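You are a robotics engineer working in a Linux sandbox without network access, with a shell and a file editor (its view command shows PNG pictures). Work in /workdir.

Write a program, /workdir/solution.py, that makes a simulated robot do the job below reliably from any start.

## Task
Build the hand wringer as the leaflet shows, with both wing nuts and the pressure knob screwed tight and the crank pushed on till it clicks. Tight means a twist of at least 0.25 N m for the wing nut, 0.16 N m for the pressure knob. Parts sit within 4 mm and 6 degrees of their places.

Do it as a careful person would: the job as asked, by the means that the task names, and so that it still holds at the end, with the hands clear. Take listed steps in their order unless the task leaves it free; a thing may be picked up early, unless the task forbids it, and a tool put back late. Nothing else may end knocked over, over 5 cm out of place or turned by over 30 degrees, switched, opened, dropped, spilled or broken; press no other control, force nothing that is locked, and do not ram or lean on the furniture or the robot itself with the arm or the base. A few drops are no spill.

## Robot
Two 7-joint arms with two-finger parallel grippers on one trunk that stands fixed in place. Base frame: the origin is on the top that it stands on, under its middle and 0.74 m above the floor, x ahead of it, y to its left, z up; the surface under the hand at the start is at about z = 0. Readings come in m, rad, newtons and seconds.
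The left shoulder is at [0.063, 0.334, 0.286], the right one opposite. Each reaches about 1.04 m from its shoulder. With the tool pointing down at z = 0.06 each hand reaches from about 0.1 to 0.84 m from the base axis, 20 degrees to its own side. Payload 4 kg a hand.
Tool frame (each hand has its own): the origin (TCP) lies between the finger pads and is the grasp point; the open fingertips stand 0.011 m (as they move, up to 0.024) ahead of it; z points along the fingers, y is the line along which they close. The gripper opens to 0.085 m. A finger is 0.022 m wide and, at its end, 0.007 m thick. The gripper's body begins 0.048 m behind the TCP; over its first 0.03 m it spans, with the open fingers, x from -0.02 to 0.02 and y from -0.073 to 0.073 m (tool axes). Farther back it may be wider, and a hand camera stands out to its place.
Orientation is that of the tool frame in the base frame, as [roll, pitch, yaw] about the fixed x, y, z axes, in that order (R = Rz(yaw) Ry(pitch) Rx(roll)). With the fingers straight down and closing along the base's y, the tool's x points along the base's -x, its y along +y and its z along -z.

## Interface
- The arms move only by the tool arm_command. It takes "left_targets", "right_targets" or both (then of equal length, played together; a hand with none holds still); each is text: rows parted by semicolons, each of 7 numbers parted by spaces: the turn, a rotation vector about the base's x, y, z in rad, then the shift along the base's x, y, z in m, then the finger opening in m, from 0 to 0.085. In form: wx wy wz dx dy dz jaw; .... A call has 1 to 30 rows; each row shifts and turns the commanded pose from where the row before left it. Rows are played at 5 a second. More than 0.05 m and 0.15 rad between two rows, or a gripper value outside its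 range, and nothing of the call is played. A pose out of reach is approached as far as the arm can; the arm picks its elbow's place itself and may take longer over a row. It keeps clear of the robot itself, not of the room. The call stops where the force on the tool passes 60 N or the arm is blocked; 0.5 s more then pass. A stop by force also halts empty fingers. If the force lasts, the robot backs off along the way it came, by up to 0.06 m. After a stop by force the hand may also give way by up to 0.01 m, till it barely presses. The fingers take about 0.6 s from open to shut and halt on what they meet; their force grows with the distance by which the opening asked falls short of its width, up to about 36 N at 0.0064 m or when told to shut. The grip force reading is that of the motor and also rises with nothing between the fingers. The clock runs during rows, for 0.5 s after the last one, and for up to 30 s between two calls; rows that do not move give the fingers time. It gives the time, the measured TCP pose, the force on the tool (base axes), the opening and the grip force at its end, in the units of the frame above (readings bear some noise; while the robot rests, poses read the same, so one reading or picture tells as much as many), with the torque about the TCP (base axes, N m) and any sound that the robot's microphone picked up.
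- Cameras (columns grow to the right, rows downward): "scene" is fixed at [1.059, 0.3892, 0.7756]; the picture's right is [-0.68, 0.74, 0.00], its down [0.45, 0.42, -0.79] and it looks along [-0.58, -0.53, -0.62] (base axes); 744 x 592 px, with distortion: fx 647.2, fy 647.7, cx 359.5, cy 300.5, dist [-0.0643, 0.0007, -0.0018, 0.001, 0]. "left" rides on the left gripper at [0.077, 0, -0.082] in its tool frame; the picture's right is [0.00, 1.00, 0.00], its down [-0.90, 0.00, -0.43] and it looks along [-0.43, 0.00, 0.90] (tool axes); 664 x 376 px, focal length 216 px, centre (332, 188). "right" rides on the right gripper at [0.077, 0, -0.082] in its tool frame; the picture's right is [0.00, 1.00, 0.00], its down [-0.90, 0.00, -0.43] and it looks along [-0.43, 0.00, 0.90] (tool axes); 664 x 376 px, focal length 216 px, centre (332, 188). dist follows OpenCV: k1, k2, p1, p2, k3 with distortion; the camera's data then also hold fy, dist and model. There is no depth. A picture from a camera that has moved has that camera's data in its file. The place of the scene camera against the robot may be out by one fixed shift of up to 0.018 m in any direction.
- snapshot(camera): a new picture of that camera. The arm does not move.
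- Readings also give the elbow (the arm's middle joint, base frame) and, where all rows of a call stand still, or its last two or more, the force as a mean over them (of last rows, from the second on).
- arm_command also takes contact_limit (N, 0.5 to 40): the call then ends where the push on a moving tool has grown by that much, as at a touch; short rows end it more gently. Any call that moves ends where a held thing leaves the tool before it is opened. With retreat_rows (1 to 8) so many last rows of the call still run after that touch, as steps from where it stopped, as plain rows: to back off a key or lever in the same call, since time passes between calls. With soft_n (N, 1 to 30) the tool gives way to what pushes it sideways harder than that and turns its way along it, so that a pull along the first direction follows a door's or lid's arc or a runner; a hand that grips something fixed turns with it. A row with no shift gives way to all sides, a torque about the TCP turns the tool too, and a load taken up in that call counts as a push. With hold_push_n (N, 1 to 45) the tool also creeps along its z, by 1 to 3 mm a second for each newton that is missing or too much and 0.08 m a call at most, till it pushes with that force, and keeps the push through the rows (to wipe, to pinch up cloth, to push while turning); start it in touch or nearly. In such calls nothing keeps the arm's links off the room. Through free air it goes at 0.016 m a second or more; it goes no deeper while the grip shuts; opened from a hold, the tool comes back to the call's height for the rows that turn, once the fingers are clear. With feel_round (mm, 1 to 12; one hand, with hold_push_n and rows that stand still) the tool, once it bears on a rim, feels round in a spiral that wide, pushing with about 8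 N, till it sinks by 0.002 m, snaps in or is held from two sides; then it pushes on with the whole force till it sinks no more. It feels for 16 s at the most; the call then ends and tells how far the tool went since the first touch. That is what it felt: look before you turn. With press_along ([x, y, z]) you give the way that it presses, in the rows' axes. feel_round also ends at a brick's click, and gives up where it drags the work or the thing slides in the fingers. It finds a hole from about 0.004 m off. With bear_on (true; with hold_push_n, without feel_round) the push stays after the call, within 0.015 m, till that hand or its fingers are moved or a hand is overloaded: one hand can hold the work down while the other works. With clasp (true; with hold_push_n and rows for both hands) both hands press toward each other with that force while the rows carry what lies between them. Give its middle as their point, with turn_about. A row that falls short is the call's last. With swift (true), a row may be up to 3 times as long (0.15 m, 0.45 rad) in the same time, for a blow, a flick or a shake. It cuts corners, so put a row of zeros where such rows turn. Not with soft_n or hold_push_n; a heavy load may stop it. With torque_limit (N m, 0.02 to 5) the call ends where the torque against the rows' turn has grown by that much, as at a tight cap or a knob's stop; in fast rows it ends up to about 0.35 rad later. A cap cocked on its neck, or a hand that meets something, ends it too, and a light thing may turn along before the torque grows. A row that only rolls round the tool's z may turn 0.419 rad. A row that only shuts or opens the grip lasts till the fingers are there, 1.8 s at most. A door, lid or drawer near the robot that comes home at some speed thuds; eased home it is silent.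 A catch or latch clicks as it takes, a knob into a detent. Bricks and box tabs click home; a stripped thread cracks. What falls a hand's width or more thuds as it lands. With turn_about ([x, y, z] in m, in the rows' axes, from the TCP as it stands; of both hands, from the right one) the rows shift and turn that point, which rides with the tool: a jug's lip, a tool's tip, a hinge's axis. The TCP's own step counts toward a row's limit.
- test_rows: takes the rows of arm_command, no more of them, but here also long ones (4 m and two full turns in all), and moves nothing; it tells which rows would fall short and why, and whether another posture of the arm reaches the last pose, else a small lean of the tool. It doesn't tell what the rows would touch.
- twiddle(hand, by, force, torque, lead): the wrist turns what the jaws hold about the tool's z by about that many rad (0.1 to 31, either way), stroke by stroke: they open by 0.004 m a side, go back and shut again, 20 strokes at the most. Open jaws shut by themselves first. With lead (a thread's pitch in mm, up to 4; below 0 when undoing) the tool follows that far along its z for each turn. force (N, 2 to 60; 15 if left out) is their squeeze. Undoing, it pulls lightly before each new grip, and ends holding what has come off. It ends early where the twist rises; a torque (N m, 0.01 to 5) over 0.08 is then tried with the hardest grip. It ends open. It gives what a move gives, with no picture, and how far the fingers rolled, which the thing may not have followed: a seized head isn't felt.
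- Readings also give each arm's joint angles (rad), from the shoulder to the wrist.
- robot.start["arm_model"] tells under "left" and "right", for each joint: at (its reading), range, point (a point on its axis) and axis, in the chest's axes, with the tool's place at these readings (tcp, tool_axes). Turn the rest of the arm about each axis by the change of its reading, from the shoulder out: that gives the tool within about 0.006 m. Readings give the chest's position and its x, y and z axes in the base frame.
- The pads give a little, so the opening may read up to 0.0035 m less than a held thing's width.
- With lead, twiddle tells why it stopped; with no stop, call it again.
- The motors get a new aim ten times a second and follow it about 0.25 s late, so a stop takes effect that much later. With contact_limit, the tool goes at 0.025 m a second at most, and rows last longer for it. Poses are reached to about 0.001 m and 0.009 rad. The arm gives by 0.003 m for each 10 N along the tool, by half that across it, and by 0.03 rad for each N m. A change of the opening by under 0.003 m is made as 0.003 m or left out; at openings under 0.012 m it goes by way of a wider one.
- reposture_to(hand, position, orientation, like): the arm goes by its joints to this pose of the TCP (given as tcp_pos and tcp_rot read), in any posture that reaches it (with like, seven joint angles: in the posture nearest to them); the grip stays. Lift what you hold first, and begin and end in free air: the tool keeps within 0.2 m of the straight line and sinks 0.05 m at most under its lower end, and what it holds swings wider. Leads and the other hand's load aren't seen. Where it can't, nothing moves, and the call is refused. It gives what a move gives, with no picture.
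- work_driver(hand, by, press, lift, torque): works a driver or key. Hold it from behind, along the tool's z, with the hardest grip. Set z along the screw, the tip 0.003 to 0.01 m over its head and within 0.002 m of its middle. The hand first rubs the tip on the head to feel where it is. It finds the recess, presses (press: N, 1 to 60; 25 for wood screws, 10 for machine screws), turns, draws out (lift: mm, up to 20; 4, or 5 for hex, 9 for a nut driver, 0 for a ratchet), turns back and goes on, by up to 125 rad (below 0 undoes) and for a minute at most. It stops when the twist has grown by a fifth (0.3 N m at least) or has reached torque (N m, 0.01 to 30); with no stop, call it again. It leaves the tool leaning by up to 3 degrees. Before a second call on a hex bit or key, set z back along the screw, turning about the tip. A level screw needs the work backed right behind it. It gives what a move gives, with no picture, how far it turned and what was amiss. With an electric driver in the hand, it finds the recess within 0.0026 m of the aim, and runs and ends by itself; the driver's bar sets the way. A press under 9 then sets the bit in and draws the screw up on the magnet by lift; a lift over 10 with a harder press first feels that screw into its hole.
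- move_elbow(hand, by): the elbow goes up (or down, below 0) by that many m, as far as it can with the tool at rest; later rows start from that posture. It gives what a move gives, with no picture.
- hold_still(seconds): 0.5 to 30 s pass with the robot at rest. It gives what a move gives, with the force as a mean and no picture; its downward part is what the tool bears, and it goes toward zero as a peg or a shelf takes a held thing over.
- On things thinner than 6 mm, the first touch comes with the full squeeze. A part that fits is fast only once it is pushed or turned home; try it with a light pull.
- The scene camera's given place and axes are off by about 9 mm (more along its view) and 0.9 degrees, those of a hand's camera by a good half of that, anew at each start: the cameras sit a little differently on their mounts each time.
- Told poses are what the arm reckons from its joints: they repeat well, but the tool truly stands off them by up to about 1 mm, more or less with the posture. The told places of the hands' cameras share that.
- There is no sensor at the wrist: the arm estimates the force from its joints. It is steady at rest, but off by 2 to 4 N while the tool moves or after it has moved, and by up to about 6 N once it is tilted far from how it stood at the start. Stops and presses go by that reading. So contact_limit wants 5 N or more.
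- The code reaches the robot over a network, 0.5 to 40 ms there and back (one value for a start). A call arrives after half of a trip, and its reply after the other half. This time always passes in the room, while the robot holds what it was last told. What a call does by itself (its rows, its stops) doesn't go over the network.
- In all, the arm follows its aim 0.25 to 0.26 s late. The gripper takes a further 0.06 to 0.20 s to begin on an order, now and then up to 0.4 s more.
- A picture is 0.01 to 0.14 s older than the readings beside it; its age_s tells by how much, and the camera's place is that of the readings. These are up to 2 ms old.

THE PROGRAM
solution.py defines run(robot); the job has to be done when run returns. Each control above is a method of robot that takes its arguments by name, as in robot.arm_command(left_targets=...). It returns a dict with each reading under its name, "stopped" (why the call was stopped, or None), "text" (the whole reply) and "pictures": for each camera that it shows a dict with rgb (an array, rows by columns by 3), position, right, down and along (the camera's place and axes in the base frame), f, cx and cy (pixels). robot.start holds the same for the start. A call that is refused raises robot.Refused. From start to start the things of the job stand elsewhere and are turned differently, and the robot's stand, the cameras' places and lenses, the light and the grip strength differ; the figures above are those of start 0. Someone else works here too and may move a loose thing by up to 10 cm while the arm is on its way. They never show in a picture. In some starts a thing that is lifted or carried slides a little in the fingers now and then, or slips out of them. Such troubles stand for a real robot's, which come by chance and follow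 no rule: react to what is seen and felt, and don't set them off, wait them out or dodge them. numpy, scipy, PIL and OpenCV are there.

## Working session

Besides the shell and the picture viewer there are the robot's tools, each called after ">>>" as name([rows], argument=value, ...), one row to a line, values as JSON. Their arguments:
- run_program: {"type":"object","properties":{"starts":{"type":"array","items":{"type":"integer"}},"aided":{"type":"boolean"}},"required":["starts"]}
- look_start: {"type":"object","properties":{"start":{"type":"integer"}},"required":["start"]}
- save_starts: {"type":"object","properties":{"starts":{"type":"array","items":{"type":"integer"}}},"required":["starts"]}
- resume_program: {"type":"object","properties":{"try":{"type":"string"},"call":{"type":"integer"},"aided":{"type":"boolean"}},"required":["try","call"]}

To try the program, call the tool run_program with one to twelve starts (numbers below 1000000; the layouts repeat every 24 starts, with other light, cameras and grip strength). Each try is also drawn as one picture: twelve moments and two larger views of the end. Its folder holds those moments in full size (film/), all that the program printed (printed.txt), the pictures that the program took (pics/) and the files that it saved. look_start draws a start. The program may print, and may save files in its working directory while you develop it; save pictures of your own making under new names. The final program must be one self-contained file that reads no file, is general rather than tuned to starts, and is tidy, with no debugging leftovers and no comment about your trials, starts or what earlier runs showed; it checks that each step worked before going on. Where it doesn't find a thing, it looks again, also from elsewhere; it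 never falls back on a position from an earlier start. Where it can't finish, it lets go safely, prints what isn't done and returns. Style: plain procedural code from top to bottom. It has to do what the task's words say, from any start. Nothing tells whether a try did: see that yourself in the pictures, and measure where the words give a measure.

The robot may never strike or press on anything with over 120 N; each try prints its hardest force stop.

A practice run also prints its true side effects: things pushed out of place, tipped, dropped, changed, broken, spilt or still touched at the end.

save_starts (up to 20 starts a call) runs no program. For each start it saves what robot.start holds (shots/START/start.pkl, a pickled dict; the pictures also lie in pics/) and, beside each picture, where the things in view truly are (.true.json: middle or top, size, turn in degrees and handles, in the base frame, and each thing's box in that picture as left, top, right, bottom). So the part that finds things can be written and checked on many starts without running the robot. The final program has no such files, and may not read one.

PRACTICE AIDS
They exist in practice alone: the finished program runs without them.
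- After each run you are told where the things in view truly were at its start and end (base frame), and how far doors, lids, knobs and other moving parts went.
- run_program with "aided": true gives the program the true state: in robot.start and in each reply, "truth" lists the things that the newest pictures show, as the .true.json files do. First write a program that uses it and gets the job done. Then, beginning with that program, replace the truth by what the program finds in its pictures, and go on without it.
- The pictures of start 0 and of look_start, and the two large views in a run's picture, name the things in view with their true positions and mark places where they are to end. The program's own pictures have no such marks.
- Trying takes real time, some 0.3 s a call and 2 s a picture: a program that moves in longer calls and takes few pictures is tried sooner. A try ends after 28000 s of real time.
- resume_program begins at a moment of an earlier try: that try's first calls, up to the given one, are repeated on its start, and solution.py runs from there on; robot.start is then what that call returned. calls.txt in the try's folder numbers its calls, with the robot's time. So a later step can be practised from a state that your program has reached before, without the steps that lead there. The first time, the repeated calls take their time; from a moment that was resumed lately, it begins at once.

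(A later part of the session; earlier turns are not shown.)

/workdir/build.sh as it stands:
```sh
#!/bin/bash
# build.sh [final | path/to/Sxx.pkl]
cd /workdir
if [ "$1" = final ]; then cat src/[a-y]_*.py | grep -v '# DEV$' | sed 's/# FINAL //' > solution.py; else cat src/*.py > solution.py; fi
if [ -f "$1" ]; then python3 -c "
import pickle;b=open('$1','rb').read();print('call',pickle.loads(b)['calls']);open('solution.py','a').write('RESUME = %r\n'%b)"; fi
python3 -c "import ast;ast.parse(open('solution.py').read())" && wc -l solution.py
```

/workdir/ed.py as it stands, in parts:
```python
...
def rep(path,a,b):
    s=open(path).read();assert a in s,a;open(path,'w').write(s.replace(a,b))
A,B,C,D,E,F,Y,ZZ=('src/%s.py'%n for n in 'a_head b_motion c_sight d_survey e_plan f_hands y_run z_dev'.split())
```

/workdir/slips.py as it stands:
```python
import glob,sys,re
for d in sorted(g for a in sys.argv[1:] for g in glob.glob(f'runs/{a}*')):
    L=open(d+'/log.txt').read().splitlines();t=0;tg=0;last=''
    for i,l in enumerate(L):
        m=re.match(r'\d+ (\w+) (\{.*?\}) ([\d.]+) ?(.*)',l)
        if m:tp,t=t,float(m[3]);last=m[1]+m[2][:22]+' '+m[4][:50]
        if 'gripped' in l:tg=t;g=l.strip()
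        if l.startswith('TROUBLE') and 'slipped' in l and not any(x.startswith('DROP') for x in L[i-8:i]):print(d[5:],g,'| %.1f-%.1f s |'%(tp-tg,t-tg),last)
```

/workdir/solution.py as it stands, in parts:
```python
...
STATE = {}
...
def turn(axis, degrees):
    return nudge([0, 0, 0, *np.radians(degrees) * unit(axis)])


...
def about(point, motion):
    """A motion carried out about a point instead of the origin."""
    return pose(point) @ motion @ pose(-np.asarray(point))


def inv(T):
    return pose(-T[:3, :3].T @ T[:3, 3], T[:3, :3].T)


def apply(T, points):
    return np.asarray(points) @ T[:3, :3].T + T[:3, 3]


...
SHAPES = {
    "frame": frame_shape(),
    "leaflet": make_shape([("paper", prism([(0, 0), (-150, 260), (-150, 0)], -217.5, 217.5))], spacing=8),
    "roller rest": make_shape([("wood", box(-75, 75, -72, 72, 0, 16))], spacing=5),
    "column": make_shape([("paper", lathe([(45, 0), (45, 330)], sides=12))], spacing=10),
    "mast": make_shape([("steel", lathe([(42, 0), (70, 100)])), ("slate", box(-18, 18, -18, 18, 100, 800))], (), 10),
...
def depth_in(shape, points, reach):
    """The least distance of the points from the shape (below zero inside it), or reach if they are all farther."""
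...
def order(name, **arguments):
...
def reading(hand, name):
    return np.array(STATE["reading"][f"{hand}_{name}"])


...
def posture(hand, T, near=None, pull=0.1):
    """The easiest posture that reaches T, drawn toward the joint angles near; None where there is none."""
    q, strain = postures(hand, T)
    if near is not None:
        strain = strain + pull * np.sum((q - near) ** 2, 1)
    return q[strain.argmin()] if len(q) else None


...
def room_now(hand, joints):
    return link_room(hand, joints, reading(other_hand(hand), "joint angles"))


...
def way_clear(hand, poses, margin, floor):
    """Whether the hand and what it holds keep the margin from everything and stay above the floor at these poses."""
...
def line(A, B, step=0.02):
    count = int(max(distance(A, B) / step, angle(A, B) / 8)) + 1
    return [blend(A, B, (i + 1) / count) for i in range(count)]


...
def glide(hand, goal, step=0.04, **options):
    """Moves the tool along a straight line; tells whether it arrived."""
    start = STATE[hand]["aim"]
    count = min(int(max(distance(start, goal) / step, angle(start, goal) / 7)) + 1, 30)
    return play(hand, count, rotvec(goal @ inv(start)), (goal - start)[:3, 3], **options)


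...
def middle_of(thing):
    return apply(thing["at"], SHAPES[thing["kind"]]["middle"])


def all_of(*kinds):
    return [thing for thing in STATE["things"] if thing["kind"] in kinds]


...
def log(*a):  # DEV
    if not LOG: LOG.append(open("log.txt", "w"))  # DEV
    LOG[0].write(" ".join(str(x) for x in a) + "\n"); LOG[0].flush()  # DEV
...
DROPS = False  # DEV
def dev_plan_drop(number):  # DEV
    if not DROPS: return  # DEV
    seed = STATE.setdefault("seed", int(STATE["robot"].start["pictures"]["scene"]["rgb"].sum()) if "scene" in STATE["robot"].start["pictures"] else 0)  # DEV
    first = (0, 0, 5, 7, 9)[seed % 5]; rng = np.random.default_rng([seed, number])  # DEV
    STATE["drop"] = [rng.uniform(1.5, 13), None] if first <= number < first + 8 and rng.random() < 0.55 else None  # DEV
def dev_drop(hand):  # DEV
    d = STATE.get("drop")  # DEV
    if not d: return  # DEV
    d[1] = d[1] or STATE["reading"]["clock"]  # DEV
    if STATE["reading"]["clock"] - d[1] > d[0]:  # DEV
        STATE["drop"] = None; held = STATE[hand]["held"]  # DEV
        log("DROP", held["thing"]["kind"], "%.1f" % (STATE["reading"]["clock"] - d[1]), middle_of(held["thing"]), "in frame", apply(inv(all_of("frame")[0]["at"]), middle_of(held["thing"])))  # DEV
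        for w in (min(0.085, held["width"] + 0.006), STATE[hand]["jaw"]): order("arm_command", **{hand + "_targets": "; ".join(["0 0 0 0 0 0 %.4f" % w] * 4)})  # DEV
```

```bash
cd /workdir && cat src/b_motion.py && python3 slips.py 024
```

```text
# ---------------------------------------------------------------- the arms

def order(name, **arguments):
    reply = getattr(STATE["robot"], name)(**arguments)
    if "left_tcp_pos" in reply:
        STATE["reading"] = reply
    if any(row.startswith("heard") and ("snap" in row or "click" in row) for row in reply["text"].splitlines()):
        STATE["clicked"] = True
    STATE["calls"] = STATE.get("calls", 0) + 1; STATE["truth"] = reply.get("truth") or STATE.get("truth")  # DEV
    log(STATE["calls"], name, {k: v for k, v in arguments.items() if "targets" not in k and k not in ("like", "orientation", "position")}, reply.get("clock"), reply["stopped"] or "", *["NOTE " + l for l in reply["text"].splitlines() if not l.startswith(("left_", "right_", "clock", "chest", "right joints", "left joints", "stopped", "stops so far", "hardest press")) and name != "snapshot"])  # DEV
    return reply


def reading(hand, name):
    return np.array(STATE["reading"][f"{hand}_{name}"])


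def tool(hand):
    """The tool's measured pose, brought into line with the places that its camera reports."""
    return pose(reading(hand, "tcp_pos") + STATE[hand]["bias"],
                Rotation.from_euler("xyz", reading(hand, "tcp_rot")).as_matrix())


def set_up_arm(hand):
    """Reads the arm as a ball shoulder, a hinge elbow and a ball wrist."""
    start = STATE["reading"]
    model = start["arm_model"][hand]
    shoulder, elbow, wrist, tcp = np.array([*model["point"][1::2], model["tcp"]])
    links = np.array([elbow - shoulder, wrist - elbow, tcp - wrist])
    signs = np.ones(7)
    signs[::2] = np.sign(np.sum(np.vstack([Z, links]) * model["axis"][::2], 1))
    arm = STATE[hand] = {"shoulder": shoulder + start["chest position"], "lengths": np.linalg.norm(links, axis=1),
                         "signs": signs, "range": np.array(model["range"]), "flange": np.eye(3),
                         "bias": np.zeros(3), "datum": np.zeros(3), "jaw": 0.085, "held": None, "mount": np.eye(4)}
    arm["aim"] = tool(hand)
    arm["flange"] = forward(hand, model["at"])[0][:3, :3].T @ np.array(model["tool_axes"]).T
    arm["parked"] = arm_spine(hand, posture(hand, parking(hand)))
    STATE["things"].append({"kind": "column", "at": pose(arm["shoulder"] * (1, 1, 0))})


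def forward(hand, joints):
    """The tool's pose at these joint angles, and the places of shoulder, elbow and wrist."""
    arm = STATE[hand]
    q = arm["signs"] * joints
    axes, places = np.eye(3), [arm["shoulder"]]
    for angles, length in zip(q[:6].reshape(3, 2), arm["lengths"]):
        axes = axes @ Rotation.from_euler("ZY", angles).as_matrix()
        places.append(places[-1] + length * axes[:, 2])
    return pose(places[3], axes @ turn(Z, np.degrees(q[6]))[:3, :3] @ arm["flange"]), np.array(places[:3])


def aim_link(axes, direction, bend):
    """The two joint angles that point a link along direction, and the link's axes then."""
    d = np.einsum("nji,nj->ni", axes, direction)
    roll, pitch = np.arctan2(bend * d[:, 1], bend * d[:, 0]), bend * np.arccos(d[:, 2].clip(-1, 1))
    return roll, pitch, axes @ Rotation.from_euler("ZY", np.c_[roll, pitch]).as_matrix()


def postures(hand, T):
    """Joint angles that reach T with the elbow raised and the joints off their stops, each with its strain."""
    arm = STATE[hand]
    upper, fore, last = arm["lengths"]
    span = T[:3, 3] - last * T[:3, 2] - arm["shoulder"]
    far = np.linalg.norm(span)
    if not 0.255 < far < upper + fore - 0.012:
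        return np.zeros((0, 7)), np.zeros(0)
    swivel, shoulder_bend, wrist_bend = np.array(list(
        itertools.product(np.radians(np.arange(-80, 81, 10)), (1, -1), (1, -1)))).T
    side = unit(np.cross(Z, span))
    ahead = (upper ** 2 - fore ** 2 + far ** 2) / (2 * far)
    elbow = ahead * span / far + np.sqrt(upper ** 2 - ahead ** 2) * (
        np.outer(np.cos(swivel), np.cross(span / far, side)) + np.outer(np.sin(swivel), side))
    q1, q2, axes = aim_link(np.tile(np.eye(3), (len(elbow), 1, 1)), elbow / upper, shoulder_bend)
    q3, q4, axes = aim_link(axes, (span - elbow) / fore, 1)
    q5, q6, axes = aim_link(axes, np.tile(T[:3, 2], (len(elbow), 1)), wrist_bend)
    rest = np.einsum("nji,j->ni", axes, T[:3, :3] @ arm["flange"][0])
    q = np.c_[q1, q2, q3, q4, q5, q6, np.arctan2(rest[:, 1], rest[:, 0])] * arm["signs"]
    slack = np.minimum(q - arm["range"][:, 0], arm["range"][:, 1] - q)
    strain = (np.sum((0.45 - slack).clip(0) ** 2, 1) * 10 + swivel ** 2 + 0.3 * q[:, 2] ** 2 + 0.15 * q[:, 4] ** 2
              + 20 * (0.65 - np.abs(q6)).clip(0) ** 2 + 2 * (wrist_bend < 0))
    good = np.all(slack > (0.1, 0.1, 0.1, 0.04, 0.1, 0.08, 0.1), 1) & (elbow[:, 2] > -0.02)
    return q[good], strain[good]


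def posture(hand, T, near=None, pull=0.1):
    """The easiest posture that reaches T, drawn toward the joint angles near; None where there is none."""
    q, strain = postures(hand, T)
    if near is not None:
        strain = strain + pull * np.sum((q - near) ** 2, 1)
    return q[strain.argmin()] if len(q) else None


def arm_spine(hand, joints):
    """Points along the middle of the upper arm, the forearm and the wrist."""
    T, places = forward(hand, joints)
    places = np.vstack([places, apply(T, (0, 0, -0.12))])
    return np.vstack([np.linspace(a, b, 10) for a, b in zip(places, places[1:])])


def link_room(hand, joints, other_joints=None):
    """The room that the links have to spare from the top, the tall things, the trunk and the other arm, which is
    parked or at these joint angles."""
    spine, other = arm_spine(hand, joints), other_hand(hand)
    ours, theirs = (np.linspace(STATE[one]["shoulder"] * (1, 1, 0), STATE[one]["shoulder"], 8) for one in (hand, other))
    theirs = np.vstack([theirs, STATE[other]["parked"] if other_joints is None else arm_spine(other, other_joints)])
    around = min(spine[:20, 2].min(), *(depth_in(SHAPES[thing["kind"]], apply(inv(thing["at"]), spine[2:20]), 0.1)
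                                       for thing in all_of("frame", "leaflet")), 1) - 0.065
    return min(around, 3 * around, cdist(spine, np.linspace(0 * Z, 0.9 * Z, 20)).min() - 0.115,
               cdist(spine, theirs).min() - 0.145, cdist(spine[18:], ours).min() - 0.125)


def room_now(hand, joints):
    return link_room(hand, joints, reading(other_hand(hand), "joint angles"))


def other_hand(hand):
    return HANDS[1 - HANDS.index(hand)]


def loose_things(but=()):
    """The things whose places are known and that no hand holds."""
    but = [*but, *(STATE[hand]["held"]["thing"] for hand in HANDS if STATE[hand]["held"])]
    return [thing for thing in STATE["things"] if not thing.get("lost") and not any(thing is other for other in but)]


def is_clear(shape, T, margin, things):
    """Whether a shape at T keeps the margin from all these things."""
    if not things:
        return True
    ours = T[:3, :3] @ shape["points"].T + T[:3, 3:]
    theirs = np.array([apply(thing["at"], SHAPES[thing["kind"]]["box"]) for thing in things])
    near = np.all((theirs.max(1) > ours.min(1) - margin) & (theirs.min(1) < ours.max(1) + margin), 1)
    return all(clearance(shape, T, SHAPES[thing["kind"]], thing["at"], margin) >= margin
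               for thing in itertools.compress(things, near))


def hand_and_load(hand):
    """The shapes that move with a hand, and their poses in its tool frame."""
    held = STATE[hand]["held"]
    if not held:
        return [(hand_model(STATE[hand]["jaw"]), np.eye(4))]
    return [(hand_model(held["width"]), np.eye(4)), (SHAPES[held["thing"]["kind"]], inv(held["at"]))]


def way_clear(hand, poses, margin, floor):
    """Whether the hand and what it holds keep the margin from everything and stay above the floor at these poses."""
    things, other = loose_things(), other_hand(hand)
    return all(lowest(shape, T @ offset) > floor and is_clear(shape, T @ offset, margin, things)
               and all(clearance(shape, T @ offset, theirs, tool(other) @ B, margin) >= margin
                       for theirs, B in hand_and_load(other))
               for T in poses for shape, offset in hand_and_load(hand))


def line(A, B, step=0.02):
    count = int(max(distance(A, B) / step, angle(A, B) / 8)) + 1
    return [blend(A, B, (i + 1) / count) for i in range(count)]


def after_move(hand, reply, goal):
    """Notes where the hand is aimed now, and where what it holds has got to."""
    arm = STATE[hand]
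    arrived = not reply["stopped"] and distance(tool(hand), goal) < 0.005 and angle(tool(hand), goal) < 2.5
    arm["aim"] = goal if arrived else tool(hand)
    log("   ", hand, "off", (tool(hand)[:3, 3] - goal[:3, 3]) / MM, "%.1f" % angle(tool(hand), goal), "q", reading(hand, "joint angles"), "F", reading(hand, "wrist_force"), "T", reading(hand, "ft_torque"), "w %.1f" % (reading(hand, "grip_width") / MM))  # DEV
    for holder in HANDS:
        held = STATE[holder]["held"]
        if held:
            held["thing"]["at"] = STATE[holder]["aim"] @ inv(held["at"])
            dev_drop(holder)  # DEV
            if reading(holder, "grip_width") < max(held["width"] - 0.0055, held["width"] / 2):
                held["thing"]["lost"], STATE[holder]["held"] = True, None
                raise RuntimeError(f"the {held['thing']['kind']} slipped out of the fingers")
    return arrived


def play(hand, count, rotation, offset, **options):
    """Turns and shifts the tool in so many equal rows; tells whether it arrived."""
    start = STATE[hand]["aim"]
    row = " ".join(f"{value:.6f}" for value in (*rotation / count, *offset / count, STATE[hand]["jaw"]))
    reply = order("arm_command", **{f"{hand}_targets": "; ".join([row] * count)}, **options)
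    return after_move(hand, reply, pose(offset) @ about(start[:3, 3], nudge([0, 0, 0, *rotation])) @ start)


def glide(hand, goal, step=0.04, **options):
    """Moves the tool along a straight line; tells whether it arrived."""
    start = STATE[hand]["aim"]
    count = min(int(max(distance(start, goal) / step, angle(start, goal) / 7)) + 1, 30)
    return play(hand, count, rotvec(goal @ inv(start)), (goal - start)[:3, 3], **options)


def roll(hand, radians, ahead=0.0, step=0.17, **options):
    """Turns the tool about the line of its fingers, slowly enough for the wrist alone to follow."""
    z = STATE[hand]["aim"][:3, 2]
    return play(hand, int(abs(radians) / step) + 1, radians * z, ahead * z, **options)


def set_jaw(hand, opening):
    STATE[hand]["jaw"] = float(np.clip(opening, 0, 0.085))
    glide(hand, STATE[hand]["aim"])
    return float(reading(hand, "grip_width"))


def swing(hand, joints, goal):
    """Moves by the joints to the posture that reaches goal, in stages; tells whether it arrived."""
    start = reading(hand, "joint angles")
    stages = int(np.abs((joints - start) * (1, 1, 1, 1, 1, 1, 0.4)).max() / 0.9) + 1
    for stage in range(1, stages + 1):
        like = start + (joints - start) * stage / stages
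        T = goal if stage == stages else forward(hand, like)[0]
        try:
            reply = order("reposture_to", hand=hand, position=(T[:3, 3] - STATE[hand]["bias"]).tolist(), like=like.tolist(),
                          orientation=Rotation.from_matrix(T[:3, :3]).as_euler("xyz").tolist())
        except STATE["robot"].Refused as refusal:
            log("refused", hand, reading(hand, "joint angles"), like, tool(hand)[:3, 3], T[:3, 3], reading(other_hand(hand), "joint angles"), STATE[hand]["held"] and STATE[hand]["held"]["thing"]["kind"])  # DEV
            return False
        if not after_move(hand, reply, T):
            return False
    return True


def raised(hand, T, joints, give):
    """T and poses ever higher above it to which the hand has a straight way, each with its posture."""
    found, least = [(T, joints)], min(0, room_now(hand, joints) - 0.003) - give
    inward = unit((STATE[hand]["shoulder"] - T[:3, 3]) * (1, 1, 0))
    for rise in (0.05, 0.1, 0.16, 0.23, 0.3):
        for way in (Z, Z + 0.5 * inward, Z - T[:3, 2], Z - 0.5 * inward):
            up = pose(rise * way / way[2].clip(1)) @ T
            q = posture(hand, up, joints, 100)
            if (q is not None and np.abs(q - joints).max() < 1.3 and room_now(hand, q) > least
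                    and way_clear(hand, line(T, up, 0.03)[1:], 0.001, 0)):
                found.append((up, q))
                break
    return found


def routes(hand, goal, joints, detours, give):
    """Clear routes to the goal, the shortest first: a straight rise, swings of the joints, a straight way down. The
    links may give up so much of their spare room."""
    here = (STATE[hand]["aim"], reading(hand, "joint angles"))
    least = min(0, room_now(hand, here[1]) - 0.003, room_now(hand, joints) - 0.003) - give

    def swing_clear(start, end, margin=0.02):
        path = np.linspace(start, end, int(np.abs(end - start).max() / 0.07) + 3)[1:]
        return (all(room_now(hand, q) > least for q in path[::2])
                and way_clear(hand, (forward(hand, q)[0] for q in path[::-1]), margin, STATE["floor"]))

    if swing_clear(here[1], joints):
        yield [here, (goal, joints)]
    pairs = sorted(itertools.product(raised(hand, *here, give), raised(hand, goal, joints, give)),
                   key=lambda pair: 2 * max(pair[0][0][2, 3], pair[1][0][2, 3]) + pair[0][0][2, 3] + pair[1][0][2, 3])
    for first, last in pairs[1:]:
        if swing_clear(first[1], last[1]):
            yield [first, last]
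    chance = np.random.default_rng(0)
    for margin in ([0.02] * 150 + [0.01] * 250) * detours:
        first, last = pairs[chance.integers(len(pairs))]
        q = first[1] + (last[1] - first[1]) * chance.random(7) + chance.normal((0, -0.25, 0, 0, 0, 0, 0), 0.3)
        q = q.clip(*(STATE[hand]["range"] + (0.25, -0.25)).T)
        if swing_clear(first[1], q, margin) and swing_clear(q, last[1], margin):
            yield [first, (forward(hand, q)[0], q), last]


def travel(hand, goal, joints=None, detours=True, give=0.0):
    """Takes the hand to goal through free air; tells whether it got there."""
    arm = STATE[hand]
    joints = posture(hand, goal, reading(hand, "joint angles")) if joints is None else joints
    for failures in range(3 * (joints is not None)):
        route = next(itertools.islice(routes(hand, goal, joints, detours, give), failures, None), None)
        if route is None:
            break
        log("route", hand, [T[:3, 3] for T, _ in route], goal[:3, 3])  # DEV
        if ((route[0][0] is arm["aim"] or glide(hand, route[0][0])) and all(swing(hand, q, T) for T, q in route[1:])
                and (route[-1][0] is goal or glide(hand, goal))):
            return True
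    return False


def parking(hand):
    side = np.sign(STATE[hand]["shoulder"][1])
    return pose(STATE[hand]["shoulder"] * (1, 1, 0) + (0.22, 0.2 * side, 0.36)) @ turn(Z, -90 * side) @ DOWN


def go(hand, goal, near=None):
    """Takes the hand to goal, in the posture nearest to the joint angles near; the other gives way if it has to."""
    joints, other = None if near is None else posture(hand, goal, near, 100), other_hand(hand)
    for give in (0, 0.015, 0.03):
        if travel(hand, goal, joints, give=give):
            return
        if (not STATE[other]["held"] and distance(STATE[other]["aim"], parking(other)) > 0.01
                and travel(other, parking(other), give=give) and travel(hand, goal, joints, give=give)):
            return
    raise RuntimeError(f"the {hand} hand found no way to its goal")


def park(hand):
    """Draws the hand back to its own side, out of the other's way."""
    if distance(STATE[hand]["aim"], parking(hand)) > 0.01:
        go(hand, parking(hand))
024_start103 gripped pressure knob 34.1 of 34.0 38.2 | 0.0-1.4 s | arm_command{} stopped in row 3 (right hand): the held thing left
024_start104 gripped leaf spring 24.0 of 24.0 38.9 | 1.1-2.4 s | arm_command{} stopped in row 2 (right hand): the held thing left
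024_start105 gripped lower bearing 29.4 of 29.6 41.0 | 2.9-4.3 s | reposture_to{'hand': 'right'} stopped (right hand): the held thing left the tool
024_start106 gripped upper bearing 29.7 of 29.6 35.5 | 1.2-4.3 s | reposture_to{'hand': 'right'} stopped (right hand): the held thing left the tool
024_start109 gripped upper roller 39.6 of 40.0 42.0 | 0.0-1.4 s | arm_command{} stopped in row 3 (right hand): the held thing left
024_start111 gripped lower bearing 36.8 of 37.0 37.7 | 3.0-4.9 s | reposture_to{'hand': 'right'} stopped (right hand): the held thing left the tool
```

```bash
cd /workdir && cat ed.py && python3 - <<'E'
from ed import *
s=open(ZZ).read()
i=s.index('def dev_plan_drop')
s=s[:i]+'''def dev_plan_drop(number):  # DEV
    if not DROPS: return  # DEV
    seed = STATE.setdefault("seed", int(STATE["robot"].start["pictures"]["scene"]["rgb"].sum()) if "scene" in STATE["robot"].start["pictures"] else 0)  # DEV
    rng = np.random.default_rng([seed, number])  # DEV
    STATE["drop"] = [rng.uniform(0.0, 4), None, rng] if rng.random() < 0.42 else None  # DEV
def dev_drop(hand):  # DEV
    d = STATE.get("drop")  # DEV
    if not d: return  # DEV
    d[1] = d[1] or STATE["reading"]["clock"]  # DEV
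    if STATE["reading"]["clock"] - d[1] > d[0]:  # DEV
        STATE["drop"] = None; held = STATE[hand]["held"]; rng = d[2]; tilt = 0  # DEV
        if rng.random() < 0.6:  # DEV
            for _ in range(12):  # DEV
                A = STATE[hand]["aim"]; t = rng.uniform(15, 55); G = about(A[:3, 3], turn(apply(turn(Z, rng.uniform(0, 360)), X), t)) @ A  # DEV
                q = posture(hand, G, reading(hand, "joint angles"), 100)  # DEV
                if q is not None and np.abs(q - reading(hand, "joint angles")).max() < 1.3 and room_now(hand, q) > 0 and way_clear(hand, line(A, G), 0.008, 0.008):  # DEV
                    glide(hand, G); tilt = t; break  # DEV
        log("DROP", held["thing"]["kind"], "%.1f" % (STATE["reading"]["clock"] - d[1]), "tilt %.0f" % tilt, middle_of(held["thing"]), "in frame", apply(inv(all_of("frame")[0]["at"]), middle_of(held["thing"])))  # DEV
        for w in (min(0.085, held["width"] + 0.006), STATE[hand]["jaw"]): order("arm_command", **{hand + "_targets": "; ".join(["0 0 0 0 0 0 %.4f" % w] * 4)})  # DEV
'''
open(ZZ,'w').write(s)
rep(B,'''    around = min(spine[:20, 2].min(), *(depth_in(SHAPES[thing["kind"]], apply(inv(thing["at"]), spine[2:20]), 0.1)
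                                       for thing in all_of("frame", "leaflet")), 1) - 0.065
''','''    around = min([spine[:20, 2].min()] + [depth_in(SHAPES[thing["kind"]], apply(inv(thing["at"]), spine[2:20]), 0.1)
                                          for thing in all_of("frame", "leaflet")]) - 0.065
''')
E
./build.sh && echo "DROPS = True" >> solution.py; cat drops.py; cat seg.sh
```

```text
def sub(path, a, b, new):
    s=open(path).read();i=s.index(a);j=s.index(b,i) if b else len(s);open(path,'w').write(s[:i]+new+s[j:])
def rep(path,a,b):
    s=open(path).read();assert a in s,a;open(path,'w').write(s.replace(a,b))
A,B,C,D,E,F,Y,ZZ=('src/%s.py'%n for n in 'a_head b_motion c_sight d_survey e_plan f_hands y_run z_dev'.split())
2376 solution.py
import glob,sys,re
for d in sorted(glob.glob('runs/%s*'%sys.argv[1])):
    L=open(d+'/log.txt').read().split('\n');cps=[i for i,l in enumerate(L) if l.startswith('CHECKPOINT')]+[len(L)]
    for a,b in zip(cps,cps[1:]):
        seg=L[a:b]
        if not any(l.startswith(('DROP','FATAL','TROUBLE')) for l in seg):continue
        fatal=[l for l in seg if l.startswith('FATAL')]
        if len(sys.argv)>2 and not fatal and sum(l.startswith('PLAN') for l in seg)<4:continue
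        ev=''
        for l in seg:
            if l.startswith('PLAN'):ev+='P'
            elif l.startswith('DROP'):ev+='D'+l[l.index('in frame')+8:].replace(' ','').replace('0.',' .')+' '
            elif l.startswith('TROUBLE'):ev+='!' if 'slipped' in l else '?'
            elif l.startswith('located'):ev+='L(%s)'%l.split()[-3]
        pics=[l.split()[1] for l in seg if l.startswith('picture')]
        print(d[-2:],L[a].split()[1],ev[:150],'F' if fatal else 'ok','pics',pics[0] if pics else '',pics[-1] if pics else '')
#!/bin/bash
# seg.sh run step [pattern]
awk -v s="$2" '/^CHECKPOINT/{p=($2==s)} p' runs/$1*/log.txt | grep -E "${3:-^PLAN|^DROP|^TROUBLE|^FATAL|^located|^refound|TRUTH|gripped|still|seated|^  left}" | cut -c1-${W:-170}
```

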